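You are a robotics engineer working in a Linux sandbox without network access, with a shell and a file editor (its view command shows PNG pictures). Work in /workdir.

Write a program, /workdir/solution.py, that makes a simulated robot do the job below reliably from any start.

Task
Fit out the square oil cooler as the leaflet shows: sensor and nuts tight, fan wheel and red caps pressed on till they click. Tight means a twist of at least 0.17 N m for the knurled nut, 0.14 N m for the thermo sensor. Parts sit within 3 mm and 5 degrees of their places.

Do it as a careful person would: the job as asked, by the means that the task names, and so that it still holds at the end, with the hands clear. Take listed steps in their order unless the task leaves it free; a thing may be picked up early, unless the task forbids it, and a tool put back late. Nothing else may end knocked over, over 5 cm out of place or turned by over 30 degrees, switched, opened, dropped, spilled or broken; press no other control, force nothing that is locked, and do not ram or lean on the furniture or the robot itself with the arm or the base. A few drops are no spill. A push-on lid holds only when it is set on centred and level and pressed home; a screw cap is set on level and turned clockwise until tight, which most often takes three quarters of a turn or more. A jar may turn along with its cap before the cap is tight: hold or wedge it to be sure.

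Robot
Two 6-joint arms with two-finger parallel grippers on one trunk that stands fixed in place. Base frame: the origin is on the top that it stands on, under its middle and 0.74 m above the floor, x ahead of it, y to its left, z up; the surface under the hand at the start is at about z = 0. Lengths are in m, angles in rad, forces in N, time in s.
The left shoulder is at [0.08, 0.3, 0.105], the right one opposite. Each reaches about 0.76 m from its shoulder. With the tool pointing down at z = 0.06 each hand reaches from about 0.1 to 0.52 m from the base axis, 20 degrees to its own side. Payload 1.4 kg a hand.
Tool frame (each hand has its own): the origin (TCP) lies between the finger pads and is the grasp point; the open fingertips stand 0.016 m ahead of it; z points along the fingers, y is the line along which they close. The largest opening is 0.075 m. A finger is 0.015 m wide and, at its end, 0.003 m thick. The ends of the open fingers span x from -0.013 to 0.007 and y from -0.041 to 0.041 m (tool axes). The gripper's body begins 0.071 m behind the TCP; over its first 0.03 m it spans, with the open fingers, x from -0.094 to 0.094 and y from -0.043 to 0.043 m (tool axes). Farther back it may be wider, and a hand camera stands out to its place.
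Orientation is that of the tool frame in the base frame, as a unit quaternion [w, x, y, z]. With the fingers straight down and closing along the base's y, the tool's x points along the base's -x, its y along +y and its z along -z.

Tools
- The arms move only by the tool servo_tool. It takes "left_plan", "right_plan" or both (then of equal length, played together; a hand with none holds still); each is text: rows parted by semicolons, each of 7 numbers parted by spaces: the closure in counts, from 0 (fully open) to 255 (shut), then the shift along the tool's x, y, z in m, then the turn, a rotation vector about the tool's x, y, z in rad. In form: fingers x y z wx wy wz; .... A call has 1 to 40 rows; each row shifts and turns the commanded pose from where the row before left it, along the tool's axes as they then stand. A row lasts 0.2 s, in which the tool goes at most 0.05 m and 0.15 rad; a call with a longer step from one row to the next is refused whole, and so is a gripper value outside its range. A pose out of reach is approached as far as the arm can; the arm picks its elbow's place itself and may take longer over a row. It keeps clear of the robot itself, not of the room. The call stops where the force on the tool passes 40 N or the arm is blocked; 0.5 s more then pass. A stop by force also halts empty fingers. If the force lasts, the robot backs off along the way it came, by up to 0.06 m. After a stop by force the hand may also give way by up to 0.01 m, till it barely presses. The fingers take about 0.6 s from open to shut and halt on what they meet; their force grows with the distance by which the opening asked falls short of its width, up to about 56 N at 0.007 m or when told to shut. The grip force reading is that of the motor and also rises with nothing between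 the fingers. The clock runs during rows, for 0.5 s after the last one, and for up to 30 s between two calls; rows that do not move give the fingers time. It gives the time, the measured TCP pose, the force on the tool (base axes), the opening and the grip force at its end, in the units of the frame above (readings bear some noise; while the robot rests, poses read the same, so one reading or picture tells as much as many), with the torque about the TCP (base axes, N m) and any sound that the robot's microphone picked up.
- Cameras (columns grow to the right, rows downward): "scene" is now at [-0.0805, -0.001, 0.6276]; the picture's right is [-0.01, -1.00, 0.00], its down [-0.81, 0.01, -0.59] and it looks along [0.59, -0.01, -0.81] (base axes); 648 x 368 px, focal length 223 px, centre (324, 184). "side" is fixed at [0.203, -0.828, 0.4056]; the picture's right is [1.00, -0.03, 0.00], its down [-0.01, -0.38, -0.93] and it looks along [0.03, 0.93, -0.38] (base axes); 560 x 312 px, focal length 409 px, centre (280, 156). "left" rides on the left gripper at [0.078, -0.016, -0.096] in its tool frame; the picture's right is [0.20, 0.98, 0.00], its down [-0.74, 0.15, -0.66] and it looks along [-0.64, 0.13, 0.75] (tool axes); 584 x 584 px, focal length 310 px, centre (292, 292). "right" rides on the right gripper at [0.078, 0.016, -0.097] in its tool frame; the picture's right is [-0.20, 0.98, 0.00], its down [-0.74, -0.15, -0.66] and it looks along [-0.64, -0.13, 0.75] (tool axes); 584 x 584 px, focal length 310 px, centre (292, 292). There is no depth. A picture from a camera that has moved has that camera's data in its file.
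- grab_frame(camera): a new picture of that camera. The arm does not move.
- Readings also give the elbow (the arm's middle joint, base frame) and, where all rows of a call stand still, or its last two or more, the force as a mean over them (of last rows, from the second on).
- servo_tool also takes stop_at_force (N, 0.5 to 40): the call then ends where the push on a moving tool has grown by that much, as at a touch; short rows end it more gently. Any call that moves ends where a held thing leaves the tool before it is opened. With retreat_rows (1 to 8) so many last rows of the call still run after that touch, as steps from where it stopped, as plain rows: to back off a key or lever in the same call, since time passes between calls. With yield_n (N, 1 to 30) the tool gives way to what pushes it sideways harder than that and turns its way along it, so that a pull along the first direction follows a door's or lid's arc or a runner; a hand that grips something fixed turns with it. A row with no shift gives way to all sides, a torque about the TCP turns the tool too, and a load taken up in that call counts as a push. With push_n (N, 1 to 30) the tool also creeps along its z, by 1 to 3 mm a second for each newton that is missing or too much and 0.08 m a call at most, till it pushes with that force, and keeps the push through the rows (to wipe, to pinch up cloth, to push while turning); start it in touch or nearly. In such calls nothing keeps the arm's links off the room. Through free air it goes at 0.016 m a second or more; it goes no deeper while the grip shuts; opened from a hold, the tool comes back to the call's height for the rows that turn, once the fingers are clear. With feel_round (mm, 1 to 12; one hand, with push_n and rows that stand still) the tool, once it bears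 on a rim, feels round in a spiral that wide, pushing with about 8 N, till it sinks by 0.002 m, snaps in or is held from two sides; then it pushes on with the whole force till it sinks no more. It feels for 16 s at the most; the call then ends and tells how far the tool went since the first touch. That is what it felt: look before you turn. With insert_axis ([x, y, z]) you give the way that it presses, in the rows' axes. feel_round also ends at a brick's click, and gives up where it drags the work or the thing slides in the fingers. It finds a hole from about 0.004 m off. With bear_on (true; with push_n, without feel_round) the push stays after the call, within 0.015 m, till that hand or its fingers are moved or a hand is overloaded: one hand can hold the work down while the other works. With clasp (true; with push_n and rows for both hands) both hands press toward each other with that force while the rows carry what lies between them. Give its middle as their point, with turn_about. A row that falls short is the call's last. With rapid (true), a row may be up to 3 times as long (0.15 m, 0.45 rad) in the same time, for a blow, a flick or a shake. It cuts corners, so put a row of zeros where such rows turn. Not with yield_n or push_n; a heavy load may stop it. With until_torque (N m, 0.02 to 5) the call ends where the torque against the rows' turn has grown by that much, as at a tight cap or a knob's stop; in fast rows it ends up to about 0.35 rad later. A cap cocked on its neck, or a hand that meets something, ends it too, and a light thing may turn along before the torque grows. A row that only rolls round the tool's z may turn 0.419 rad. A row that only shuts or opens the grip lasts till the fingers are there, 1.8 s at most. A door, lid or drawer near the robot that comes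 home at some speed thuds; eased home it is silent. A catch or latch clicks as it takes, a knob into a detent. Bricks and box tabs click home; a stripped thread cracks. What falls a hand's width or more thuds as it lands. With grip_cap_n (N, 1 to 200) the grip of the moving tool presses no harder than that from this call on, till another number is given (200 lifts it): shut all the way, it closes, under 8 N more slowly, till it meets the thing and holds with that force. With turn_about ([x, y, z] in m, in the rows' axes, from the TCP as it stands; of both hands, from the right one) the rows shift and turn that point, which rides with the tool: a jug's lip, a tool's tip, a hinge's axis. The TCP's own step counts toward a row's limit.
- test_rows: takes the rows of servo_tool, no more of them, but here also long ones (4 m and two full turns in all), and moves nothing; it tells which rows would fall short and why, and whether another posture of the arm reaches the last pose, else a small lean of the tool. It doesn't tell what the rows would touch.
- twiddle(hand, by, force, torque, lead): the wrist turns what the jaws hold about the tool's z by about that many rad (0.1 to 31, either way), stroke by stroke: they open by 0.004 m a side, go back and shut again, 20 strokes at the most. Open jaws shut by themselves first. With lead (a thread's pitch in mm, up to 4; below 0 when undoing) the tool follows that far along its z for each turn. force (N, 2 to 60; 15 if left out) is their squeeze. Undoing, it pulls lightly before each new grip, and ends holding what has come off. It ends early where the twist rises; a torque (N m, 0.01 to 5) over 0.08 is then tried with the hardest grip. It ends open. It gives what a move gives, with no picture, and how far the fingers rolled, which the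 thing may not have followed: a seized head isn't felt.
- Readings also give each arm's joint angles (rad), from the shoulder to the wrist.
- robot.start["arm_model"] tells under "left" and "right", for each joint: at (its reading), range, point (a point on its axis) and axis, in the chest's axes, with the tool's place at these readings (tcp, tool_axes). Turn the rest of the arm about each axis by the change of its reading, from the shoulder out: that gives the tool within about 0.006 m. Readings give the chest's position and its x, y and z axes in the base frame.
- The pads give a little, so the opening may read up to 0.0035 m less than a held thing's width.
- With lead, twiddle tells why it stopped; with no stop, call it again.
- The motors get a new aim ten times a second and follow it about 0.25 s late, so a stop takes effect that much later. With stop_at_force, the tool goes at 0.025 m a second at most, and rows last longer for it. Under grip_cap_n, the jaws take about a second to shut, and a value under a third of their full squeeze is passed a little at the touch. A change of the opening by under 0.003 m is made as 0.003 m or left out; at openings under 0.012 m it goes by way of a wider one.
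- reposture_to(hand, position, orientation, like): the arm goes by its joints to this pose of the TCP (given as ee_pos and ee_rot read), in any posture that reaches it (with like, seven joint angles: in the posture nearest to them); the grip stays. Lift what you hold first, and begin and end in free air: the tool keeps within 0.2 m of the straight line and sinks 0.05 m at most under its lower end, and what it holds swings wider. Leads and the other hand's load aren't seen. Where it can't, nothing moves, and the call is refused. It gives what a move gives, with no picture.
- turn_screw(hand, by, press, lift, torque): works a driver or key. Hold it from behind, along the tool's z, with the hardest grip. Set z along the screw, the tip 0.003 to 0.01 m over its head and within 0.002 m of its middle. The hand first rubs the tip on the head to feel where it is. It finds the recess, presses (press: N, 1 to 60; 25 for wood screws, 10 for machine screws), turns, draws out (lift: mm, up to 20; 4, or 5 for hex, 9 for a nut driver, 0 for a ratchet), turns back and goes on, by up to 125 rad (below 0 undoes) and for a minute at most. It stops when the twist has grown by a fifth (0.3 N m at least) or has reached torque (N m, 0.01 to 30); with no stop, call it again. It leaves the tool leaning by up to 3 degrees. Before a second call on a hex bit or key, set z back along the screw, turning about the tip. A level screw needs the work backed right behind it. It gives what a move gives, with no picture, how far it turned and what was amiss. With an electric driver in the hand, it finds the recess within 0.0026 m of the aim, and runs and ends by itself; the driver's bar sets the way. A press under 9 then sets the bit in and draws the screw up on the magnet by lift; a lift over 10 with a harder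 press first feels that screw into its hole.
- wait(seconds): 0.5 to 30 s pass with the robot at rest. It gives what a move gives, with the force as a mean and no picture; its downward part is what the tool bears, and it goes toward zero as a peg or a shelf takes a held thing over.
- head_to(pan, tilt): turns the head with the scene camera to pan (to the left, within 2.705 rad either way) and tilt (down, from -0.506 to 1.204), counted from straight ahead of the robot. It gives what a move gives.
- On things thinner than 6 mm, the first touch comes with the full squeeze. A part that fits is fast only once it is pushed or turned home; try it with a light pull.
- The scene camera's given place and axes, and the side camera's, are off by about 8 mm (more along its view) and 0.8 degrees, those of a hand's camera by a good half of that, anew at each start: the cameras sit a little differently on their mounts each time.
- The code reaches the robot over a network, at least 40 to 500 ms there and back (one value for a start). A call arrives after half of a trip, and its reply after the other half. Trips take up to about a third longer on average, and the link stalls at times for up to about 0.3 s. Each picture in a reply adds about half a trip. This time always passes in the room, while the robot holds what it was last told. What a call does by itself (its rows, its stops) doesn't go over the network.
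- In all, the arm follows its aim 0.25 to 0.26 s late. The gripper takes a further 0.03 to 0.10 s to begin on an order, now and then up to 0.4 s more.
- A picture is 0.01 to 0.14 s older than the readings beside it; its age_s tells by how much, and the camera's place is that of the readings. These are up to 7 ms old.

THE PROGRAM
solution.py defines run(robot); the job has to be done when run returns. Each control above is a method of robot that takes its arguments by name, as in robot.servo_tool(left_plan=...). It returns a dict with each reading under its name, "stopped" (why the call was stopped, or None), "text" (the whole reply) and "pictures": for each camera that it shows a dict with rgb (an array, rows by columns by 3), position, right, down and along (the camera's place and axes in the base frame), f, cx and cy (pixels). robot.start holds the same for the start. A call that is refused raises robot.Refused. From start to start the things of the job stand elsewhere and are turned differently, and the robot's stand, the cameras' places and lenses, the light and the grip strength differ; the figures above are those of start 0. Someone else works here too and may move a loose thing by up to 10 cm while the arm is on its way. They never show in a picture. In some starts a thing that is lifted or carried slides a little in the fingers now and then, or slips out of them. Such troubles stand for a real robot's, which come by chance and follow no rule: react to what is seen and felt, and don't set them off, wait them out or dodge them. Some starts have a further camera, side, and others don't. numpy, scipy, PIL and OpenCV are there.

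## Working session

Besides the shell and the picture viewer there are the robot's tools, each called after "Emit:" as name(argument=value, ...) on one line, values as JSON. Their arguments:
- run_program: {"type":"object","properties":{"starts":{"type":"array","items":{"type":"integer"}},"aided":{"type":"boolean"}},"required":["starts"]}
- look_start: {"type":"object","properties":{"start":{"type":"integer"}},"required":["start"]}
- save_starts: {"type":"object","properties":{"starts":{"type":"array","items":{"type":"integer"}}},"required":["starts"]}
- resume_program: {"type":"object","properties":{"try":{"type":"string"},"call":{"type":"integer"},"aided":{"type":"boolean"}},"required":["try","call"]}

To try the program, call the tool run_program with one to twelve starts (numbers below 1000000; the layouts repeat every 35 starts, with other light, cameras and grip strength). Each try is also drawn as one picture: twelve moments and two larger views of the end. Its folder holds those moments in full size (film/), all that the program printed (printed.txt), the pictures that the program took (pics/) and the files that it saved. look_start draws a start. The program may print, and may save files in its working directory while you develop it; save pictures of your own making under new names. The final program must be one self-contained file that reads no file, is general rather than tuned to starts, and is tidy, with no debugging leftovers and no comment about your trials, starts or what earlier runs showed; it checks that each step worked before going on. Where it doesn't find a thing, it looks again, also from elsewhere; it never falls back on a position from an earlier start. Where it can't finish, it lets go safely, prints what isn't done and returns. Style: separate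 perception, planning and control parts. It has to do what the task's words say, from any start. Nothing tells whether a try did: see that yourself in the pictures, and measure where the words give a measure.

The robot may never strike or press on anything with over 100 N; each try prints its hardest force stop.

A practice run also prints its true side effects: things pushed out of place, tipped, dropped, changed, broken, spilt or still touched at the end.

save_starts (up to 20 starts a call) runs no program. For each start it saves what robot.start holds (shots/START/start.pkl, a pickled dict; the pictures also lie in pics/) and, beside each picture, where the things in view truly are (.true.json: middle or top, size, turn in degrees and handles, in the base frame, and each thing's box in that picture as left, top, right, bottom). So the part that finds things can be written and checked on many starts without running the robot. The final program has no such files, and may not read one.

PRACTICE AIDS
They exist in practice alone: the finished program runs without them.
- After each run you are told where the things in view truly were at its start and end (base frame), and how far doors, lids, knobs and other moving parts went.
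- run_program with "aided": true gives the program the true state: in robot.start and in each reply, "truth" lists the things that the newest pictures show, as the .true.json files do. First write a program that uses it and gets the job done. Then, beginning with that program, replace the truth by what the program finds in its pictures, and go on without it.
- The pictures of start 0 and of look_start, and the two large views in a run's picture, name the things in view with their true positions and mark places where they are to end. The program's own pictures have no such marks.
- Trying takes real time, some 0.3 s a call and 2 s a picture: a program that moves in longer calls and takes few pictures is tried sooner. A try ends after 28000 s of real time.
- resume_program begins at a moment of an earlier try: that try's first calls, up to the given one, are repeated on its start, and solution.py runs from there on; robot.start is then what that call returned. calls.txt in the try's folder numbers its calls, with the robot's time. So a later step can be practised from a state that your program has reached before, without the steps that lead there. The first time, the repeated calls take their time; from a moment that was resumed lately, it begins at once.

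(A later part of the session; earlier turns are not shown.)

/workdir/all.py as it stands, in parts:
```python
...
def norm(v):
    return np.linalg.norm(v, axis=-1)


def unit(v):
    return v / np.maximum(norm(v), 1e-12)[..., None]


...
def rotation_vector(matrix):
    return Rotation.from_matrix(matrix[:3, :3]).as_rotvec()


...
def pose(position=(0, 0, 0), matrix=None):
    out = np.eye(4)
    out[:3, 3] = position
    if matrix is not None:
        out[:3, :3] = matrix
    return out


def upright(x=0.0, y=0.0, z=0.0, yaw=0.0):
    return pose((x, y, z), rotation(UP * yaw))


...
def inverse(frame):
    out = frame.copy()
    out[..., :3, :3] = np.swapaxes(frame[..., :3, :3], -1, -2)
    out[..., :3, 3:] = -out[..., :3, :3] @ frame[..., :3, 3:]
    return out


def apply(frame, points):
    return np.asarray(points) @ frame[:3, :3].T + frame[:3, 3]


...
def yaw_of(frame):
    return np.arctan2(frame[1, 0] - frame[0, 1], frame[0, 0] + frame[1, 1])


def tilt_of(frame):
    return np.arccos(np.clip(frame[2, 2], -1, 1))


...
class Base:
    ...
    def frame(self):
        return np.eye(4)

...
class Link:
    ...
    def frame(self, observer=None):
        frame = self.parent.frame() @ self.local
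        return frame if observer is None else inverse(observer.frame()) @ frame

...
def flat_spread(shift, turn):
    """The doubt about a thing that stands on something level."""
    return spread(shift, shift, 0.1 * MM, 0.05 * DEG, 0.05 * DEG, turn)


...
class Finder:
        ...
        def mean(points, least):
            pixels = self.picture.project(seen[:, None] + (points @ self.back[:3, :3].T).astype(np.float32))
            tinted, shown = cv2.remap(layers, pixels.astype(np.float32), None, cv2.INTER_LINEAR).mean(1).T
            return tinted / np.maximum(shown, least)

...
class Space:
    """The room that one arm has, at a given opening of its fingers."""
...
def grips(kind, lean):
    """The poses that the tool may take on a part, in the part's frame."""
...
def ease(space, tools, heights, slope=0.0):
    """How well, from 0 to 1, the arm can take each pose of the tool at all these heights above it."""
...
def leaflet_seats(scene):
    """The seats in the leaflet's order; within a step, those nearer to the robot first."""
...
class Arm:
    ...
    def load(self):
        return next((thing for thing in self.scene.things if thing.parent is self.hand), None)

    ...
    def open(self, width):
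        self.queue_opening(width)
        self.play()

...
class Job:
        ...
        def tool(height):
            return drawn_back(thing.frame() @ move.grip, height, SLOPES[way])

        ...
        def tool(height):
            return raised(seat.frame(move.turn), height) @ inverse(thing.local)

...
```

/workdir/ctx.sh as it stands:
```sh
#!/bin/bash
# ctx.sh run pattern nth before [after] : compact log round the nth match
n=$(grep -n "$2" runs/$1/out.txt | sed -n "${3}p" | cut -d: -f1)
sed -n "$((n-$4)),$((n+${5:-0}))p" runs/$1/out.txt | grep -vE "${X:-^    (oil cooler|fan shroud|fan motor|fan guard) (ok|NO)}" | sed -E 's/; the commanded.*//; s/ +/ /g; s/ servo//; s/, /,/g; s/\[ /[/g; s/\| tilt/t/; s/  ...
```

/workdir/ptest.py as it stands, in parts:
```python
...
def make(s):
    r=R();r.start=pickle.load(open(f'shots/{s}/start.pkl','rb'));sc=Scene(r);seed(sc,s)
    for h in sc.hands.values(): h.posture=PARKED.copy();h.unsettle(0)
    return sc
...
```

View /workdir/v/a.png

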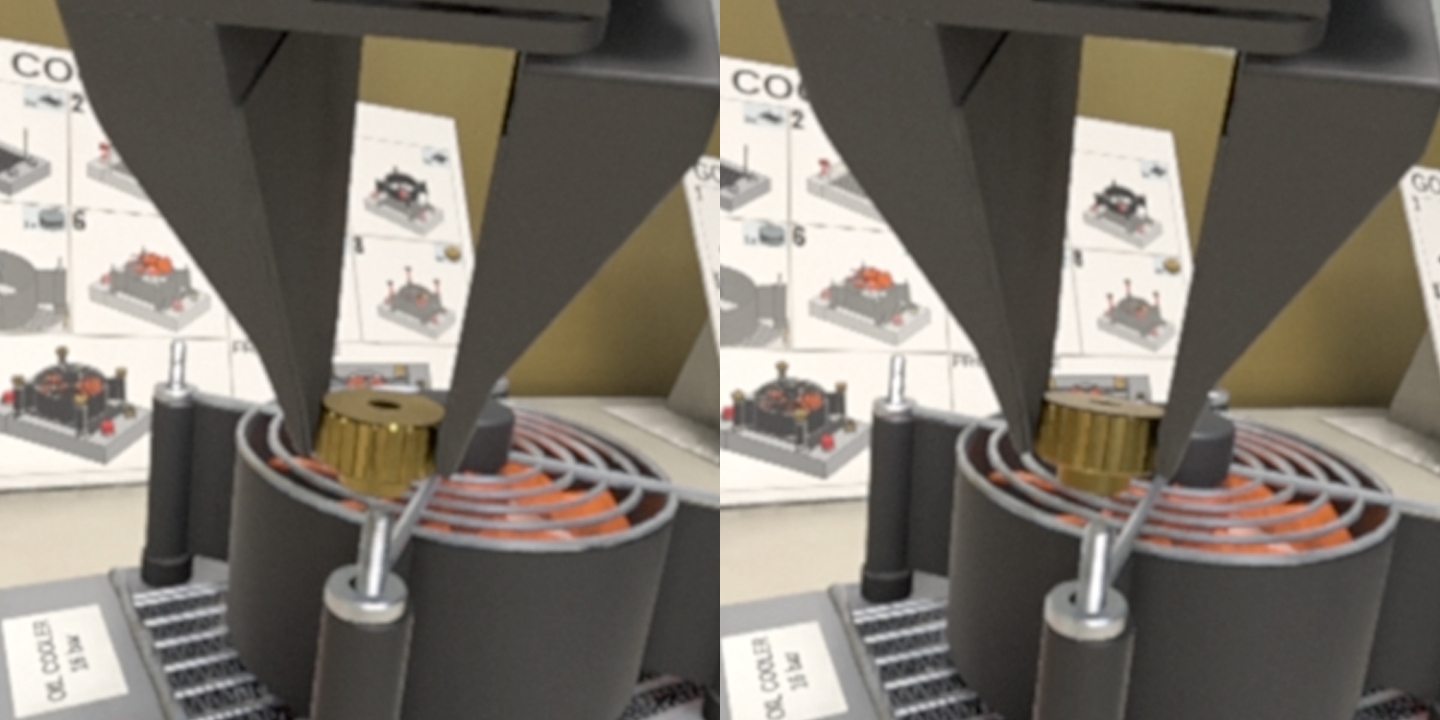

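```bash
cd /workdir && cp -r src src_019 && cat > ltest.py <<'E'
from ptest import *
def one(s):
    sc=make(s);out=[]
    for seat in leaflet_seats(sc):
        t=[t for t in sc.all(seat.kind) if t.parent is sc.base][0];hold=HOLDS[t.kind];best=99
        for h in sc.hands.values():
            sp=Space(sc,h,hold.width+10*MM,[t])
            for lean in np.arange(0,50,5):
                if lean>=best: break
                g=grips(t.kind,lean*DEG);g=g if t.kind.folds==4 else g[:1]
                e=ease(sp,seat.frame(seat.turns)@g[:,None],(seat.stop,seat.entry+HOVER))*(1+(lean*DEG/.7)**2)
                if e.max()>.4: best=lean;break
        out.append('%s%d'%(seat.kind.name.split()[1][:2],best))
        t.put(seat.host,pose(seat.place),flat_spread(0,0))
    return '%d '%s+' '.join(out)
for l in Pool(2).imap(one,range(35)): print(l)
E
time python3 ltest.py
```

```text
0 se0 ca0 ca0 sp10 sp5 sp5 sp10 sh15 mo0 wh0 gu5 nu10 nu5 nu5 nu10
1 se0 ca0 ca0 sp10 sp5 sp10 sp15 sh15 mo0 wh0 gu5 nu10 nu5 nu10 nu15
2 se0 ca0 ca0 sp20 sp10 sp5 sp5 sh15 mo0 wh0 gu5 nu20 nu10 nu5 nu5
3 se0 ca0 ca0 sp5 sp5 sp10 sp10 sh15 mo0 wh0 gu5 nu5 nu5 nu10 nu10
4 se0 ca0 ca0 sp10 sp5 sp5 sp10 sh15 mo0 wh0 gu5 nu5 nu5 nu10 nu10
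5 se0 ca0 ca0 sp15 sp5 sp5 sp10 sh15 mo0 wh0 gu5 nu15 nu5 nu5 nu10
6 se0 ca0 ca0 sp10 sp10 sp10 sp15 sh15 mo0 wh0 gu5 nu10 nu10 nu10 nu15
7 se0 ca0 ca0 sp20 sp15 sp5 sp5 sh15 mo0 wh0 gu10 nu20 nu15 nu5 nu5
8 se0 ca0 ca0 sp10 sp5 sp5 sp10 sh15 mo0 wh0 gu5 nu10 nu5 nu10 nu10
9 se0 ca0 ca0 sp10 sp5 sp5 sp10 sh15 mo0 wh0 gu5 nu10 nu5 nu5 nu10
10 se0 ca0 ca0 sp10 sp5 sp10 sp10 sh15 mo0 wh0 gu5 nu10 nu5 nu10 nu10
11 se0 ca0 ca0 sp99 sp15 sp5 sp5 sh20 mo0 wh0 gu10 nu25 nu15 nu5 nu5
12 se0 ca0 ca0 sp10 sp5 sp10 sp10 sh15 mo0 wh0 gu5 nu10 nu5 nu10 nu10
13 se0 ca0 ca0 sp15 sp5 sp5 sp10 sh15 mo0 wh0 gu5 nu15 nu5 nu5 nu10
14 se0 ca0 ca0 sp10 sp5 sp5 sp10 sh15 mo0 wh0 gu5 nu10 nu5 nu5 nu10
15 se0 ca0 ca0 sp10 sp5 sp10 sp10 sh15 mo0 wh0 gu5 nu10 nu5 nu10 nu10
16 se0 ca0 ca0 sp5 sp10 sp10 sp15 sh15 mo0 wh0 gu10 nu5 nu10 nu10 nu15
17 se0 ca0 ca0 sp10 sp5 sp5 sp10 sh15 mo0 wh0 gu5 nu10 nu5 nu5 nu10
18 se0 ca0 ca10 sp5 sp10 sp10 sp20 sh15 mo0 wh0 gu10 nu5 nu10 nu10 nu20
19 se0 ca0 ca0 sp20 sp10 sp5 sp5 sh15 mo0 wh0 gu5 nu15 nu10 nu5 nu5
20 se0 ca0 ca0 sp10 sp5 sp10 sp10 sh15 mo0 wh0 gu5 nu10 nu5 nu10 nu10
21 se0 ca0 ca0 sp5 sp10 sp10 sp15 sh15 mo0 wh0 gu10 nu5 nu10 nu10 nu15
22 se0 ca0 ca0 sp10 sp10 sp10 sp15 sh15 mo0 wh0 gu5 nu10 nu10 nu10 nu15
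23 se0 ca0 ca0 sp10 sp5 sp10 sp10 sh15 mo0 wh0 gu5 nu10 nu5 nu10 nu10
24 se0 ca0 ca0 sp5 sp5 sp10 sp15 sh15 mo0 wh0 gu10 nu5 nu5 nu10 nu15
25 se0 ca0 ca0 sp10 sp5 sp10 sp10 sh15 mo0 wh0 gu5 nu10 nu5 nu10 nu10
26 se0 ca0 ca0 sp5 sp10 sp10 sp15 sh15 mo0 wh0 gu10 nu5 nu10 nu10 nu15
27 se0 ca0 ca0 sp15 sp5 sp5 sp10 sh15 mo0 wh0 gu5 nu15 nu5 nu5 nu10
28 se0 ca0 ca0 sp15 sp10 sp5 sp10 sh15 mo0 wh0 gu5 nu10 nu10 nu5 nu10
29 se0 ca0 ca0 sp5 sp5 sp10 sp10 sh15 mo0 wh0 gu5 nu5 nu5 nu10 nu10
30 se0 ca0 ca0 sp30 sp10 sp5 sp5 sh15 mo0 wh0 gu5 nu15 nu10 nu5 nu5
31 se0 ca0 ca0 sp25 sp5 sp5 sp10 sh15 mo0 wh0 gu5 nu15 nu5 nu5 nu10
32 se0 ca0 ca0 sp5 sp5 sp10 sp15 sh15 mo0 wh0 gu5 nu5 nu5 nu10 nu15
33 se0 ca0 ca0 sp10 sp5 sp10 sp10 sh15 mo0 wh0 gu5 nu10 nu5 nu10 nu10
34 se0 ca0 ca0 sp15 sp5 sp5 sp10 sh15 mo0 wh0 gu5 nu15 nu5 nu5 nu10
real	0m6.933s
user	0m12.005s
sys	0m0.773s
```

```bash
cd /workdir && cat > wstat.py <<'E'
"""true offsets of held part against its seat at each look, in heading frame (ahead, lateral)"""
from dev2 import *
K={k.name:k for k in KINDS}
for run in sorted(glob.glob(f'runs/{sys.argv[1]}*')):
    V_=pickle.load(open(run+'/views.pkl','rb'));line=[];last=None
    for i,v in enumerate(V_):
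        F=[f for f in v['fits'] if f['held']]
        key=None
        if F and F[0]['kind'] in sys.argv[2:] and v['truth'] and any(f['kind']=='oil cooler' for f in v['fits']):
            k=K[F[0]['kind']];tool=v['hands'][v['name']][2];co=[t for t in v['truth'] if t['name']=='square oil cooler'];pt=[t for t in v['truth'] if t['name']==k.name]
            if co and pt:
                pt=min(pt,key=lambda t:norm(np.array(t['centre'])-tool[:3,3]));C=upright(*co[0]['centre'][:2],0,co[0]['yaw']*DEG)
                Cb=dict(v['things']).get('oil cooler');
                if Cb is not None: C=upright(*co[0]['centre'][:2],0,yaw_of(Cb))
                S=apply(C,mm(*[(*c,0) for c in (CORNERS if k in(NUT,SPACER) else PORTS if k is CAP else [SENSOR_BOSS] if k is SENSOR else [(0,0)])]))
                d=(np.array(pt['centre'])-S)[:,:2];j=norm(d).argmin();d=d[j]
                if norm(d)<.03:
                    a=unit(-tool[:2,0]);key=(k.name,j);lean=180-tilt_of(tool)/DEG
                    if key!=last: line.append('\n  %s v%d %.0f°:'%(k.name.split()[1],i,lean))
                    line.append('(%.1f %.1f t%d)'%(d@a/MM,(a[0]*d[1]-a[1]*d[0])/MM,pt['tilt']))
        last=key
    print(run,'\n'.join(l for l in ' '.join(line).split('\n') if l.count('(')>2 or not l))
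E
python3 wstat.py 019 "knurled nut" "rubber spacer" "thermo sensor" | cut -c1-260
```

```text
runs/019_start0 
  sensor v7 5°: (3.2 3.9 t1) (-1.0 -0.9 t0) (1.0 -0.5 t1) 
runs/019_start1 
  nut v78 35°: (1.2 -3.2 t1) (-0.9 -0.9 t1) (2.8 0.7 t1) (0.2 1.8 t1) (0.6 0.8 t1) 
runs/019_start11 
  spacer v27 25°: (-4.1 -2.4 t2) (-0.8 1.3 t3) (1.0 0.4 t4) (-1.7 1.7 t6) 
  nut v98 49°: (0.6 -1.1 t1) (1.2 2.6 t1) (2.0 -0.1 t2) 
runs/019_start12 
  spacer v43 30°: (2.5 1.7 t0) (1.4 -0.3 t3) (2.8 -0.6 t3) (1.8 1.0 t3) (0.9 0.5 t2) (4.8 -1.8 t3) (2.4 0.2 t3) (1.3 1.9 t3) (-0.9 1.6 t2) 
  nut v98 46°: (4.9 2.1 t1) (1.4 3.3 t1) (2.7 1.7 t1) (1.4 1.3 t1) (2.6 2.6 t2) (5.3 -1.3 t2)
runs/019_start14 
runs/019_start19 
  spacer v24 25°: (-0.7 -0.4 t1) (0.1 2.3 t1) (1.7 1.1 t3) (0.4 1.4 t2) (-0.5 0.9 t3) 
  spacer v37 30°: (3.5 0.7 t1) (1.2 2.8 t1) (1.7 1.5 t1) (0.3 3.1 t2) 
  nut v89 30°: (-1.7 -2.1 t0) (-0.0 1.0 t1) (0.6 4.1 t1) (-0.4 4.0 t2)
runs/019_start27 
  nut v88 48°: (0.2 4.6 t1) (0.0 3.6 t2) (1.8 3.5 t1) (1.9 3.4 t2) 
  nut v123 10°: (-0.8 0.8 t179) (2.3 1.8 t179) (2.2 3.8 t177) (1.3 2.7 t177) (2.2 1.8 t177) (2.2 1.8 t177) (1.2 3.8 t176) (-0.7 2.7 t177) 
  nut v134 10°: (1.2 2.8 t175) (0.2 1.8 t175) (2.2 2.8 t175) (-0.7 3.7 t175) (1.3 2.7 t174) (3.3 1.8 t174) (1.3 4.7 t174) (-1.7 2.6 t175) (1.3 1.7 t175) (3.2 1.8 t174) (0.2 1.8 t175) (1.2 2.7 t175) (2.3 2.7 t175) (0.3 3.6 t174) (1.3 3.7 t174) (2.3 2.7 t174) (0
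runs/019_start29 
  sensor v14 50°: (-1.1 -1.5 t1) (-1.5 0.6 t1) (2.7 0.2 t2) (-0.9 -0.2 t1) (-0.8 -0.3 t2) (1.9 -1.8 t1) (1.3 0.4 t1) (-1.3 1.9 t1) (-3.6 -0.1 t1) (0.6 -1.8 t2) (-0.2 -2.4 t1) (-0.9 -1.7 t1) (0.7 1.0 t1) (-0.8 -0.3 t1) (1.1 0.5 t1) (0.4 -1.7 t2) (2.7 -1.2 t1) (
runs/019_start6 
  nut v76 36°: (-0.6 0.6 t1) (0.2 0.9 t1) (-0.3 2.1 t8) 
  nut v83 35°: (-1.0 5.0 t1) (0.9 0.4 t1) (1.8 -1.5 t1) (1.3 -0.5 t1) (0.9 0.4 t1) (3.1 0.3 t1) (3.5 -0.7 t1) (0.9 0.4 t1) (0.5 1.3 t1) 
  nut v103 46°: (-3.2 5.1 t0) (1.7 1.5 t1) (4.8 -1.1 t0) (2.8 3.5 t1) (2.8 -0.0 t0) (5.1 0.4 t1) (5.1 0.3 t1) (3.1 1.3 t2) (1.7 1.7 t1) (3.7 0.6 t1) (3.6 -3.1 t1) (4.2 -0.5 t2) (5.9 0.7 t1)
runs/019_start7 
  nut v90 41°: (-1.1 -0.1 t1) (0.3 1.4 t0) (1.2 1.8 t0) (0.6 0.4 t1) 
runs/019_start8 
  nut v97 48°: (-5.4 -3.0 t0) (4.4 1.7 t3) (4.7 2.4 t2)
runs/019_start9 
```

```bash
cd /workdir && grep -c "slipped\|left the tool" runs/01[0-9]*/out.txt | grep -v ":0"; for r in runs/01[3-9]*; do grep -q "left the tool\|slipped out" $r/out.txt 2>/dev/null && { echo == $r; grep -B4 "slipped out" $r/out.txt | grep -v "^    \|lag" | cut -c1-220; } ; done
```

```text
runs/013_start13/out.txt:1
runs/016_start0/out.txt:2
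runs/016_start3/out.txt:4
runs/019_start0/out.txt:1
runs/019_start1/out.txt:1
runs/019_start12/out.txt:1
runs/019_start14/out.txt:1
runs/019_start19/out.txt:2
runs/019_start27/out.txt:5
runs/019_start7/out.txt:3
runs/019_start8/out.txt:1
runs/019_start9/out.txt:1
== runs/013_start13
== runs/016_start0
#230 t434 l servo 5  p [441.3 263.3  70.2] F [-0.5, 0.4, -4.5] [0.01, -0.04, 0.02] w 46.0 37.9 
PLAN left score 0.64 lean 5 seat [0. 0. 4.] cpu 0.0
#231 t436 l servo 20  p [428.4 263.9 213.7] F [0.0, -0.9, 0.9] [0.02, 0.0, 0.05] w 17.2 0.1 ['stopped in row 6 (left hand): the held thing left the tool; the commanded pose is now the measured one']
PRINT Trying again: the fan motor slipped out of the fingers.
== runs/016_start3
#225 t448 l servo 2  p [210.9 599.3  59.9] F [0.8, -0.3, 1.4] [-0.03, 0.0, -0.07] w 24.8 0.1 
#226 t449 l servo 1 {'grip_cap_n': 50} p [210.7 599.8  59.7] F [0.2, -0.3, 2.7] [-0.06, 0.18, 0.07] w 4.0 54.0 
#227 t451 l servo 5  p [209.1 598.4  99.7] F [0.1, 0.0, 0.1] [0.0, 0.01, 0.02] w 0.0 41.9 ['stopped in row 5 (left hand): the held thing left the tool; the commanded pose is now the measured one']
PRINT Trying again: the fan shroud slipped out of the fingers.
== runs/019_start0
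== runs/019_start1
== runs/019_start12
== runs/019_start14
== runs/019_start19
== runs/019_start27
#494 t1010 l servo 1 {'grip_cap_n': 25} p [442.6 351.8  18.8] F [-1.6, 0.1, 1.3] [-0.04, -0.02, 0.01] w 22.7 23.8 
#495 t1012 l servo 4  p [441.5 352.   46.1] F [-0.5, -0.2, -2.1] [-0.02, -0.04, 0.0] w 22.7 23.4 
PLAN left score 0.82 lean 20 seat [-72.  72. 121.] cpu 0.0
#496 t1014 l servo 10  p [335.  313.7 199.1] F [-0.3, 0.8, -2.5] [-0.07, -0.03, -0.02] w 8.0 0.1 ['stopped in row 9 (left hand): the held thing left the tool; the commanded pose is now the measured one']
PRINT Trying again: the knurled nut slipped out of the fingers.
--
#711 t1400 l servo 2  p [343.8 312.3 142.4] F [2.8, -1.5, 1.4] [0.01, 0.06, -0.01] w 40.0 0.2 
#712 t1402 l servo 1 {'grip_cap_n': 25} p [344.3 311.9 142. ] F [2.0, -0.1, 0.7] [0.07, 0.0, 0.02] w 23.0 24.5 
#713 t1404 l servo 4  p [343.4 311.7 171.8] F [-0.1, 0.8, -0.7] [0.02, 0.01, 0.01] w 0.0 4.4 ['stopped in row 4 (left hand): the held thing left the tool; the commanded pose is now the measured one']
PRINT Trying again: the knurled nut slipped out of the fingers.
== runs/019_start7
#287 t572 l servo 1 {'grip_cap_n': 50} p [611.2 608.2  23.9] F [-0.7, -0.8, 0.2] [-0.05, 0.1, 0.03] w 40.0 51.7 
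#288 t573 l servo 3  p [608.3 605.6  40.4] F [2.2, 0.8, -1.7] [-0.02, -0.01, 0.03] w 40.0 51.8 
PLAN left score 0.57 lean 55 seat [ 0.  0. 28.] cpu 0.0
#289 t577 l servo 33  p [553.2 655.2 152.8] F [0.5, 0.3, -0.2] [0.02, 0.03, -0.01] w 0.0 40.5 ['stopped in row 5 (left hand): the held thing left the tool; the commanded pose is now the measured one']
PRINT Trying again: the fan wheel slipped out of the fingers.
== runs/019_start8
== runs/019_start9
```

```bash
cd /workdir && grep -h "slipped\|left the tool" runs/019*/out.txt runs/016_start3/out.txt | cut -c1-260; echo; for r in 013_start13 016_start0 016_start3 019_start7 019_start27; do echo $r; tail -5 runs/$r/printed.txt; done; ./ctx.sh 019_start27 "slipped out" 1 16 16
```

```text
#385 t761 l servo 40 {'until_torque': 0.22} p [178.2 173.6 145.4] F [-0.6, -0.4, -0.1] [-0.05, 0.03, -0.01] w 0.0 43.2 ['stopped in row 35 (left hand): the held thing left the tool; the commanded pose is now the measured one']
#59 t156 l servo 25 {'until_torque': 0.22} p [196.2 169.   74. ] F [-0.7, 1.1, 0.4] [-0.06, 0.02, 0.0] w 0.0 39.4 ['stopped in row 25 (left hand): the held thing left the tool; the commanded pose is now the measured one']
#59 t157 l servo 25 {'until_torque': 0.22} p [313.6  62.4  67.6] F [0.1, -0.4, -0.2] [-0.01, 0.03, -0.01] w 0.0 0.0 ['stopped in row 18 (left hand): the held thing left the tool; the commanded pose is now the measured one']
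#87 t246 l servo 25 {'until_torque': 0.22} p [285.8 -10.4  77. ] F [0.4, 0.3, -1.0] [-0.02, 0.04, -0.03] w 0.0 25.0 ['stopped in row 16 (left hand): the held thing left the tool; the commanded pose is now the measured one']
#44 t123 l servo 37 {'until_torque': 0.22} p [214.1 420.6  70.4] F [-0.1, 0.0, -0.3] [-0.01, -0.04, -0.01] w 0.0 44.5 ['stopped in row 27 (left hand): the held thing left the tool; the commanded pose is now the measured one']
#390 t756 l servo 25 {'until_torque': 0.22} p [189.  364.6 142.6] F [0.3, 0.2, 0.3] [0.0, -0.01, -0.02] w 0.0 44.7 ['stopped in row 25 (left hand): the held thing left the tool; the commanded pose is now the measured one']
#352 t729 l servo 29 {'until_torque': 0.22} p [218.  314.6 148.9] F [2.1, -0.6, -1.4] [0.02, -0.09, 0.06] w 0.0 39.3 ['stopped in row 16 (left hand): the held thing left the tool; the commanded pose is now the measured one']
#496 t1014 l servo 10  p [335.  313.7 199.1] F [-0.3, 0.8, -2.5] [-0.07, -0.03, -0.02] w 8.0 0.1 ['stopped in row 9 (left hand): the held thing left the tool; the commanded pose is now the measured one']
PRINT Trying again: the knurled nut slipped out of the fingers.
#713 t1404 l servo 4  p [343.4 311.7 171.8] F [-0.1, 0.8, -0.7] [0.02, 0.01, 0.01] w 0.0 4.4 ['stopped in row 4 (left hand): the held thing left the tool; the commanded pose is now the measured one']
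PRINT Trying again: the knurled nut slipped out of the fingers.
#95 t221 l servo 25 {'until_torque': 0.22} p [252.4 142.4  72.2] F [-0.9, 0.1, 0.0] [0.0, 0.03, 0.02] w 0.0 40.4 ['stopped in row 16 (left hand): the held thing left the tool; the commanded pose is now the measured one']
#289 t577 l servo 33  p [553.2 655.2 152.8] F [0.5, 0.3, -0.2] [0.02, 0.03, -0.01] w 0.0 40.5 ['stopped in row 5 (left hand): the held thing left the tool; the commanded pose is now the measured one']
PRINT Trying again: the fan wheel slipped out of the fingers.
#383 t753 l servo 38 {'until_torque': 0.22} p [198.5 218.1 145.8] F [-0.5, -0.8, 0.0] [-0.04, -0.01, 0.0] w 0.0 41.8 ['stopped in row 38 (left hand): the held thing left the tool; the commanded pose is now the measured one']
#66 t183 l servo 24 {'until_torque': 0.22} p [383.5 209.9  77.8] F [-0.1, -0.1, -0.1] [0.04, -0.01, 0.01] w 0.0 38.7 ['stopped in row 20 (left hand): the held thing left the tool; the commanded pose is now the measured one']
#227 t451 l servo 5  p [209.1 598.4  99.7] F [0.1, 0.0, 0.1] [0.0, 0.01, 0.02] w 0.0 41.9 ['stopped in row 5 (left hand): the held thing left the tool; the commanded pose is now the measured one']
PRINT Trying again: the fan shroud slipped out of the fingers.
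#499 t1012 l servo 18 {'until_torque': 0.3, 'rapid': True} p [236.3 227.5 148. ] F [-0.4, 0.7, 0.5] [0.02, 0.03, -0.06] w 0.0 40.9 ['stopped in row 11 (left hand): the held thing left the tool; the commanded pose is now the measured one']
#552 t1167 l servo 18 {'until_torque': 0.3, 'rapid': True} p [415.7 357.5 142.5] F [1.8, -2.0, -0.8] [0.02, -0.05, 0.03] w 0.0 41.3 ['stopped in row 12 (left hand): the held thing left the tool; the commanded pose is now the measured one']

013_start13
SETBACK the arm was held up on its way
calls 182 views 31 real s 426
016_start0
Trying again: the oil cooler is not to be found.
Giving up: the oil cooler is not to be found.
The hands are not clear: there is no way to move the fan guard.
Not done: fan guard, knurled nut, knurled nut, knurled nut, knurled nut.
calls 404 views 117 real s 1466
016_start3
Trying again: the fan guard is not to be seen in the fingers.
Trying again: the fan guard is not to be seen in the fingers.
Trying again: the fan guard is not to be seen in the fingers.
The oil cooler is fitted out.
calls 613 views 129 real s 3537
019_start7
Trying again: the fan wheel slipped out of the fingers.
Trying again: the fingers did not get hold of the knurled nut.
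Trying again: the fingers did not get hold of the knurled nut.
The oil cooler is fitted out.
calls 529 views 108 real s 2384
019_start27
Trying again: the knurled nut is not to be found.
Trying again: the knurled nut is not where it was.
Giving up: the knurled nut is not where it was.
Not done: knurled nut, knurled nut.
calls 766 views 174 real s 3277
PLAN left score 0.72 lean 20 seat [-72. 72. 121.] cpu 0.6
#488 l 24 p [444.6 352.7 53.1] F [-1.5,0.5,0.5] w 40.3 0.0 
#489 view 110 knurled nut ok 0.50 1.00 sur 1.8 d[-1.5 -0.6 -1.8] (446.6 352.5 -0.0 t 0.0 0.0 yaw 0.0) true [449. 352.] z[0. 16.] tilt 180
#490 l 4 p [443.6 352. 34.4] F [-0.7,0.5,1.7] w 40.3 0.2  lag [1.3 -0.3 1.2]
#491 view 111 knurled nut ok 0.50 1.00 sur 1.5 d[0.4 -0. -0.7] (447.2 352.6 -0.0 t -0.0 0.0 yaw 0.0) true [449. 352.] z[0. 16.] tilt 180
#492 l 2 p [442.9 352.1 24.7] F [-0.3,0.4,1.5] w 40.3 0.0  lag [0.1 -0.2 0.4]
#493 l 2 p [442.7 352. 20.5] F [-0.3,1.1,1.8] w 40.3 0.0  lag [-0.1 -0.4 -0.1]
#494 l 1 {G 25} p [442.6 351.8 18.8] F [-1.6,0.1,1.3] w 22.7 23.8 
#495 l 4 p [441.5 352. 46.1] F [-0.5,-0.2,-2.1] w 22.7 23.4 
PLAN left score 0.82 lean 20 seat [-72. 72. 121.] cpu 0.0
#496 l 10 p [335. 313.7 199.1] F [-0.3,0.8,-2.5] w 8.0 0.1 ['stopped in row 9 : the held thing left the tool
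PRINT Trying again: the knurled nut slipped out of the fingers.
#497 l 1 p [335.1 314. 198.9] F [-0.4,-0.8,0.4] w 36.2 0.1 
#498 r 1 p [284.6 -300.3 275.8] F [0.1,-0.2,-0.1] w 74.9 0.0 
SEARCH ['knurled nut','knurled nut']
#499 l 12 p [372.7 285.7 189.7] F [-2.8,2.0,-2.5] w 36.2 0.0 
#500 view 112#501 l 21 p [280.7 396. 183.2] F [1.3,-1.3,1.6] w 36.2 0.1 
#502 view 113 leaflet ok 0.93 0.42 sur 1.0 d[0.4 1.5 -0. ] (484.9 234.8 -0.0 t 0.0 -0.0 yaw 1.0) 
#503 l 8 p [356.5 292. 218.1] F [-3.6,0.2,-3.8] w 36.2 0.1 
#504 view 114 leaflet ok 0.91 0.44 sur 0.9 d[-0.3 -0.8 0.1] (484.8 234.7 -0.0 t 0.0 -0.0 yaw 1.0) 
 FOUND knurled nut (414.4 325.8 -0.0 t 0.0 -0.0 yaw -0.0) true [419. 324.] z[0. 16.] tilt 180
TAKE knurled nut (414.4 325.8 -0.0 t 0.0 -0.0 yaw -0.0) real 2197 cpu 103
PLAN left score 0.84 lean 10 seat [-72. 72. 121.] cpu 0.6
#505 l 12 p [413.3 326.2 55.1] F [-0.1,-1.2,0.9] w 40.3 0.1 
#506 view 115
```

```bash
cd /workdir && cat > hstat.py <<'E'
"""held parts: fit against guess, in the tool's frame, and the truth"""
from dev2 import *
K={k.name:k for k in KINDS};R={}
for run in sorted(glob.glob('runs/019*')+glob.glob('runs/016*')):
    V_=pickle.load(open(run+'/views.pkl','rb'))
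    for i,v in enumerate(V_):
        F=[f for f in v['fits'] if f['held']]
        if not F or not v['truth']: continue
        k=K[F[0]['kind']];f=max(F,key=lambda f:f['support']);T=inverse(f['tool']);mid=UP*k.height/2
        g,b=apply(T@F[0]['guess'],mid),apply(T@f['frame'],mid);tool=v['cam']@f['tool']
        pt=[t for t in v['truth'] if t['name']==k.name]
        if not pt: continue
        pt=min(pt,key=lambda t:norm(np.array(t['centre'])-tool[:3,3]));tr=apply(inverse(tool),pt['centre'])
        rot=rotation_vector((T@f['frame'])@inverse(T@F[0]['guess']))/DEG
        R.setdefault(k.name,[]).append(np.r_[(tr-g)/MM,F[0]['support']])
        if norm(g-b)>2.5*MM or 4<pt['tilt']<170: print(run[5:],i,k.name.split()[1],'fit',np.round((b-g)/MM,1),np.round(rot),'true',np.round((tr-g)/MM,1),'t',pt['tilt'],[round(f['support'],2) for f in F])
for k,v in R.items(): v=np.array(v);print(k,len(v),v.mean(0),v.std(0),np.percentile(v[:,3],[0,2,10,50]))
E
python3 hstat.py
```

```text
016_start3 46 spacer fit [-0.5 -2.7 -0.3] [ 2. -4. -3.] true [-3.4  1.5  2.2] t 3 [0.56, 0.57]
016_start3 63 motor fit [1.9 0.  5.3] [ 1.  2. -0.] true [-1.9  2.   6.1] t 2 [0.84]
016_start3 123 nut fit [ 1.  -0.6 -2.5] [ 0.  3. -0.] true [-4.8  3.1  2.1] t 0 [0.68, 0.68]
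019_start0 31 spacer fit [ 1.6 -0.5 -1.9] [ 3.  3. -4.] true [-0.1 -3.6  1.2] t 1 [0.63, 0.65]
019_start0 87 nut fit [ 2.   1.8 -2.9] [-0.  1.  2.] true [ 2.4 -0.8  1.6] t 0 [0.57, 0.59]
019_start1 22 cap fit [-0.7  2.4 -0.9] [ 2. -1. -0.] true [-1.7  1.  -1.3] t 1 [0.84]
019_start1 34 spacer fit [-2.1 -1.4  2.1] [ 2.  2. -3.] true [-1.8 -0.2 -0. ] t 0 [0.55, 0.59]
019_start1 44 spacer fit [ 4.1  1.5 -1.7] [-1.  1.  4.] true [ 1.7 -0.2  0.9] t 1 [0.59, 0.62]
019_start11 27 spacer fit [ 0.7 -2.  -2.3] [ 1.  2. -4.] true [-5.6 -5.1  2.7] t 2 [0.57, 0.63]
019_start11 30 spacer fit [ 0.6 -0.2 -1. ] [-0.  7.  0.] true [-6.4 -2.4  3.9] t 6 [0.44, 0.5]
019_start11 39 spacer fit [  9.5  -4.2 -14.6] [ 0.  5. -1.] true [-5.5  1.8  6.6] t 1 [0.43, 0.64]
019_start11 40 spacer fit [ 1.5 -0.3 -2.2] [ 0. -0. -1.] true [-12.5   5.8  18.4] t 5 [0.63, 0.61]
019_start11 58 shroud fit [ 2.9 -0.2 -1.7] [1. 0. 3.] true [-4.6  4.   2.3] t 1 [0.55, 0.55]
019_start12 38 spacer fit [ 0.4 -0.6 -3.8] [ 1.  3. -3.] true [ 1.5 -2.6 -3.1] t 1 [0.59, 0.64]
019_start12 43 spacer fit [ 1.4  2.1 -2.1] [-0.  2.  3.] true [ 2.9  2.2 -1.8] t 0 [0.55, 0.6]
019_start12 55 shroud fit [ 3.7 -0.7  2.3] [1. 1. 1.] true [ 5.1 -4.   2.7] t 2 [0.5, 0.5]
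019_start14 42 spacer fit [  7.2   2.  -10.3] [-0.  3.  2.] true [-4.6 -3.9  4.2] t 1 [0.49, 0.55]
019_start14 43 spacer fit [ 2.   0.4 -2.6] [-0. -0.  0.] true [-10.1  -5.6  12.5] t 4 [0.49, 0.49]
019_start14 54 spacer fit [-0.3  0.2  2.7] [ 2. 12. -3.] true [1.  7.6 3. ] t 9 [0.52, 0.65]
019_start19 33 spacer fit [ 0.  -0.1 -0.2] [0. 0. 0.] true [2.2 5.7 0.4] t 5 [0.66, 0.66]
019_start19 44 spacer fit [-0.3 -0.7 -3.8] [ 0.  2. -2.] true [ 0.9  7.8 -4. ] t 1 [0.58, 0.62]
019_start19 49 shroud fit [ 2.5 -0.1 -1.7] [ 1. -0.  2.] true [ 2.9  7.  -1.3] t 1 [0.48, 0.48]
019_start27 32 spacer fit [-1.8 -2.1  0.5] [ 1. -0. -1.] true [-3.8 -0.4  0.6] t 0 [0.65, 0.65]
019_start27 43 spacer fit [ 0.8  2.3 -2.7] [ 1.  3. -2.] true [-3.5  3.3  0.3] t 1 [0.6, 0.64]
019_start27 88 nut fit [ 2.1  0.9 -2.3] [-1.  2.  0.] true [-3.   0.8  3.3] t 1 [0.69]
019_start27 89 nut fit [ 1.2 -0.4 -2.2] [ 1.  0. -0.] true [-3.2 -0.3  3.9] t 2 [0.73]
019_start27 117 nut fit [  7.4  -2.  -12.2] [-2. -3.  4.] true [-5.9 -0.9  0.6] t 180 [0.39, 0.46]
019_start27 118 nut fit [ 2.4 -0.7 -3.6] [ 0. -0. -0.] true [-11.9  -0.8   9.4] t 176 [0.46, 0.46]
019_start6 25 spacer fit [ 0.3 -0.2 -0.3] [-1.  1.  2.] true [ 4.2 -1.8 -1.9] t 5 [0.58, 0.59]
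019_start6 36 spacer fit [-1.2  1.   2.4] [-0. -3. -0.] true [1.  4.9 0.5] t 0 [0.5, 0.54]
019_start6 48 shroud fit [ 2.9  1.  -1.4] [ 1. -0.  2.] true [ 6.1  2.1 -1.2] t 2 [0.5, 0.5]
019_start6 76 nut fit [ 2.4 -0.6 -2.7] [ 0.  1. -1.] true [1.4 2.4 1.1] t 1 [0.63, 0.63]
019_start6 78 nut fit [ 6.6 -2.6 -8.9] [ 0.  8. -2.] true [ 1.   2.3 -0.1] t 8 [0.39, 0.57]
019_start6 115 nut fit [ 2.1  1.1 -1. ] [ 0.  6. -1.] true [-2.  -0.4  3.2] t 1 [0.67, 0.71]
019_start7 48 spacer fit [-0.3 -1.8 -2.2] [ 1.  2. -4.] true [-1.2 -2.2 -0.1] t 1 [0.68, 0.71]
019_start7 53 shroud fit [ 2.3  0.6 -2. ] [-1. -0. -2.] true [ 1.2  0.1 -1.7] t 1 [0.61, 0.59]
019_start7 101 nut fit [ 0.8  2.6 -1.1] [-1.  0.  0.] true [1.  1.4 3.7] t 1 [0.74]
019_start8 34 spacer fit [ 0.3  0.  -0.4] [-0.  0.  1.] true [-1.6 -4.3  2.1] t 5 [0.71]
019_start8 38 spacer fit [ 0.  -3.2 -5.6] [ 2.  3. -6.] true [ 0.4 -8.6 -4.5] t 1 [0.54, 0.6]
019_start8 39 spacer fit [-0.2  0.3  0.1] [-1. -1.  4.] true [ 0.8 -5.5 -0.1] t 5 [0.59, 0.6]
019_start8 48 spacer fit [-0.5  1.3 -3.4] [-0. -0.  2.] true [ 2.8 -3.7 -5.5] t 0 [0.6, 0.6]
019_start8 97 nut fit [-0.9 -2.2 -4.8] [0. 1. 0.] true [-4.4 -6.9  1.4] t 0 [0.61, 0.65]
019_start9 37 spacer fit [  5.8  -2.7 -11.3] [ 1.  6. -4.] true [-2.5 -0.2  2.9] t 1 [0.43, 0.62]
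019_start9 38 spacer fit [ 2.1 -0.4 -2.5] [ 0. -0. -0.] true [-7.   1.9 12.5] t 7 [0.61, 0.61]
thermo sensor 49 [-0.7  -2.54  0.32  0.73] [2.32 4.71 1.48 0.06] [0.63 0.63 0.66 0.72]
port cap 58 [-0.67  0.01 -0.16  0.87] [2.91 3.93 0.92 0.04] [0.77 0.78 0.83 0.87]
rubber spacer 130 [-0.94  0.37  0.88  0.61] [3.16 4.15 2.8  0.08] [0.41 0.43 0.49 0.61]
fan shroud 22 [-0.56  0.03  1.    0.53] [3.17 3.48 1.38 0.04] [0.47 0.47 0.49 0.53]
fan motor 25 [-0.74 -0.15 -0.05  0.77] [3.18 3.55 1.51 0.05] [0.63 0.63 0.72 0.77]
fan wheel 30 [-2.31  0.89  1.54  0.71] [2.72 3.12 1.33 0.08] [0.53 0.56 0.63 0.68]
fan guard 27 [-2.01 -0.21  0.85  0.5 ] [3.48 3.26 0.86 0.04] [0.43 0.43 0.46 0.49]
knurled nut 145 [-2.3  -0.25  0.72  0.67] [2.71 2.97 2.16 0.11] [0.39 0.39 0.51 0.7 ]
```

```bash
cd /workdir && ./ctx.sh 019_start6 "RELEASE (-3.4 1.4" 1 14 0; ./ctx.sh 019_start27 "RELEASE (-0.5 6.2" 1 14 0;  for r in runs/019*; do echo $r $(awk '/^TAKE/{k=substr($3,1,2)} /^PLAN/{rel=/RELAY/} /^RELEASE/{if(!rel) printf "%s%s,%s,%s) ",k,$2,$3,$4} /not home/{printf "!! "}' $r/out.txt); done
```

```text
 lag [0.2 0.1 4.2]
#554 view 115 knurled nut ok 0.71 0.81 sur 1.2 d[-2.5 0.4 -0.9] (350.6 205.6 146.7 t 2.3 4.8 yaw 46.8) true [355. 210.] z[147. 164.] tilt 1
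#555 r 9 p [358.8 195.6 154.8] F [2.3,4.9,1.9] w 22.9 21.7  lag [0.3 2. -1.4]
#556 r 6 p [359.7 197.1 150.1] F [1.3,3.8,2.0] w 22.9 22.3  lag [1.3 2.9 2.3]
#557 r 2 p [359.5 197.7 149.7] F [3.1,4.5,4.1] w 22.9 21.4  lag [1.6 4.5 9. ]
#558 r 2 p [358.8 196.6 153.8] F [-1.8,-2.7,-1.3] w 22.9 22.1  lag [0.9 3.4 3.8]
RELEASE (-3.4 1.4 16.5 t 1.1 -0.6 yaw 130.1)
#432 view 91 knurled nut ok 0.78 0.78 sur 1.6 d[-0.7 0.4 -0. ] (341.4 313.9 145.8 t 0.1 -0.0 yaw 49.8) true [349. 315.] z[145. 162.] tilt 2
#433 l 3 p [338.8 312.5 158.5] F [0.1,-0.2,1.3] w 23.0 24.7  lag [-0.8 -0.2 1.3]
#434 l 7 p [343.9 312.9 155.1] F [1.0,0.4,3.4] w 23.0 24.4  lag [4.4 0.2 6.5]
#435 l 17 p [345.5 313.4 150.7] F [1.6,-1.0,0.7] w 23.0 24.5 
#436 l 2 p [347.8 313.5 149.7] F [-0.2,-0.5,5.0] w 23.0 24.8  lag [7.3 0.8 8.2]
#437 l 2 p [346. 313.4 150.1] F [-0.2,0.6,-2.7] w 23.0 24.8  lag [5.6 0.6 0.1]
RELEASE (-0.5 6.2 12.6 t -0.2 -1.7 yaw 139.9)
runs/019_start0 se(0.8,-0.5,4.0) ca(0.0,-0.2,1.2) ca(0.0,-0.3,1.0) sp(-0.3,0.1,11.4) sp(0.2,0.3,12.8) sp(1.1,0.2,10.5) sp(0.8,-1.0,15.2) sh(0.6,0.2,1.5) mo(-0.8,-0.5,-0.7) wh(-0.6,0.2,1.6) gu(0.6,-0.6,1.8) nu(0.2,-0.3,7.4) nu(-0.3,0.5,6.3) nu(0.3,0.0,8.8) nu(-0.3,-0.2,7.6)
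runs/019_start1 se(-0.1,0.2,3.7) ca(-0.2,-0.2,0.4) ca(1.6,-0.5,1.3) sp(-0.1,-0.0,9.8) sp(-0.1,-0.7,9.9) sp(0.2,0.2,12.8) sp(-0.5,0.1,14.0) sh(-0.4,-0.5,0.6) mo(-0.5,-0.2,-0.5) wh(-0.8,0.2,2.4) gu(-0.9,0.6,5.3) nu(-0.2,1.0,6.1) nu(-0.7,0.9,6.4) nu(-0.4,0.4,6.8) nu(0.8,0.6,6.0)
runs/019_start11 se(-0.9,0.4,5.0) ca(0.5,-0.8,0.5) ca(-0.3,-1.4,4.2) sp(-0.6,2.0,40.4) sp(0.5,0.7,13.9) sp(0.3,-0.6,8.4) !! sp(1.3,-0.9,9.3) sp(-0.1,-0.3,12.1) sh(0.1,-1.3,1.0) mo(-0.5,0.5,-0.4) wh(-0.5,0.1,1.5) gu(0.4,0.0,0.8) nu(-1.2,0.4,6.2) nu(-0.5,0.1,5.6) nu(-1.0,-0.2,6.7) nu(0.3,0.4,15.1) !! nu(-1.0,-1.3,5.5)
runs/019_start12 se(-1.1,1.2,3.7) ca(-1.2,0.4,-0.6) ca(0.3,0.5,-0.2) sp(-0.0,0.5,9.5) sp(-0.1,0.5,10.3) sp(-0.3,-0.7,7.3) sp(0.6,-1.3,19.0) sh(-0.1,-1.2,1.4) mo(-0.3,0.3,-0.8) wh(0.5,0.1,2.0) gu(-0.8,-0.5,1.6) nu(0.8,-0.6,7.7) nu(0.9,-0.4,5.7) nu(0.7,0.8,6.2) nu(-2.8,3.2,17.3) !!
runs/019_start14 se(-0.4,-0.4,4.3) ca(-0.4,0.7,0.2) ca(-0.5,-0.0,1.6) sp(-0.3,0.3,11.9) sp(-2.1,-0.3,11.4) !! sp(1.2,0.9,13.5) !! sp(-0.9,0.4,13.1) !! sp(1.1,-0.7,12.5) !! sp(1.0,-0.8,11.7) !! sp(-1.9,-0.3,23.7)
runs/019_start19 se(0.3,-0.1,4.6) ca(-0.1,-0.6,0.4) ca(-0.1,-0.4,-0.2) sp(-0.3,0.6,10.8) sp(0.5,0.6,9.3) sp(-0.5,0.3,9.9) sp(-0.5,-0.0,9.8) sh(-0.7,-0.4,0.4) mo(0.1,0.1,-0.7) wh(-0.2,0.5,1.9) gu(0.7,0.4,0.4) nu(-0.8,0.3,6.6) nu(-0.1,0.1,6.5) nu(-0.9,0.6,6.7) nu(-1.5,0.3,6.5)
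runs/019_start27 se(0.6,-0.0,3.5) ca(-0.3,0.1,-0.1) ca(0.3,0.8,0.5) sp(0.4,-0.1,11.9) sp(0.2,-0.2,8.2) sp(0.5,0.4,12.0) sp(-0.2,-0.6,9.3) sh(0.8,0.4,1.2) mo(0.3,-0.1,-0.8) wh(-0.1,-0.1,1.5) gu(0.2,1.0,1.8) nu(0.2,0.4,6.4) nu(1.4,-0.3,6.5) nu(-2.0,6.1,13.4) !! nu(-0.5,6.2,12.6) !! nu(0.2,5.5,5.5) !! nu(1.3,-2.2,5.6) !! nu(0.9,-1.5,4.1) !!
runs/019_start29
runs/019_start6 se(-0.4,0.3,4.1) ca(-0.2,0.0,-0.0) ca(-0.5,0.5,0.9) sp(0.5,0.3,11.8) sp(0.2,0.3,12.9) sp(-1.8,0.1,9.4) sp(0.1,0.3,18.9) sh(0.9,0.2,0.8) mo(-0.1,0.4,-0.4) wh(-0.2,0.5,1.7) gu(0.7,0.2,0.9) nu(2.4,3.9,7.4) !! nu(1.8,-1.1,6.2) nu(0.8,-0.1,6.1) nu(-3.4,1.4,16.5) !!
runs/019_start7 se(-1.0,-0.1,4.7) ca(-0.2,0.7,-0.4) ca(0.0,0.5,0.7) sp(-0.1,-0.4,41.7) sp(0.3,-0.1,10.8) sp(0.8,0.4,9.6) sp(-0.2,-0.9,11.7) sh(0.5,-0.2,0.6) mo(-0.3,0.5,-0.6) wh(0.1,-0.5,1.5) gu(-0.4,-0.2,0.9) nu(-0.3,-0.5,6.1) nu(1.1,-0.4,6.1) nu(0.1,-1.5,7.0) nu(1.1,1.2,6.5)
runs/019_start8 se(0.1,-0.3,4.4) ca(-0.2,0.3,2.0) ca(0.2,-0.9,1.0) sp(-0.6,-0.5,12.7) sp(0.0,-0.1,12.1) sp(-0.2,1.4,18.9) sp(-0.3,-0.8,10.5) sh(-0.0,0.3,1.5) mo(-0.5,0.5,-0.2) wh(-0.5,0.1,2.0) gu(-0.9,-0.7,1.2) nu(-0.1,-0.2,6.8) nu(0.5,0.9,5.8) nu(0.7,0.2,6.7) nu(4.0,1.4,15.8) !!
runs/019_start9 se(0.3,-0.7,4.4) ca(-0.8,0.2,-0.4) ca(0.4,1.0,0.9) sp(-0.1,-0.2,11.8) sp(1.0,-0.5,11.9) !!
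```

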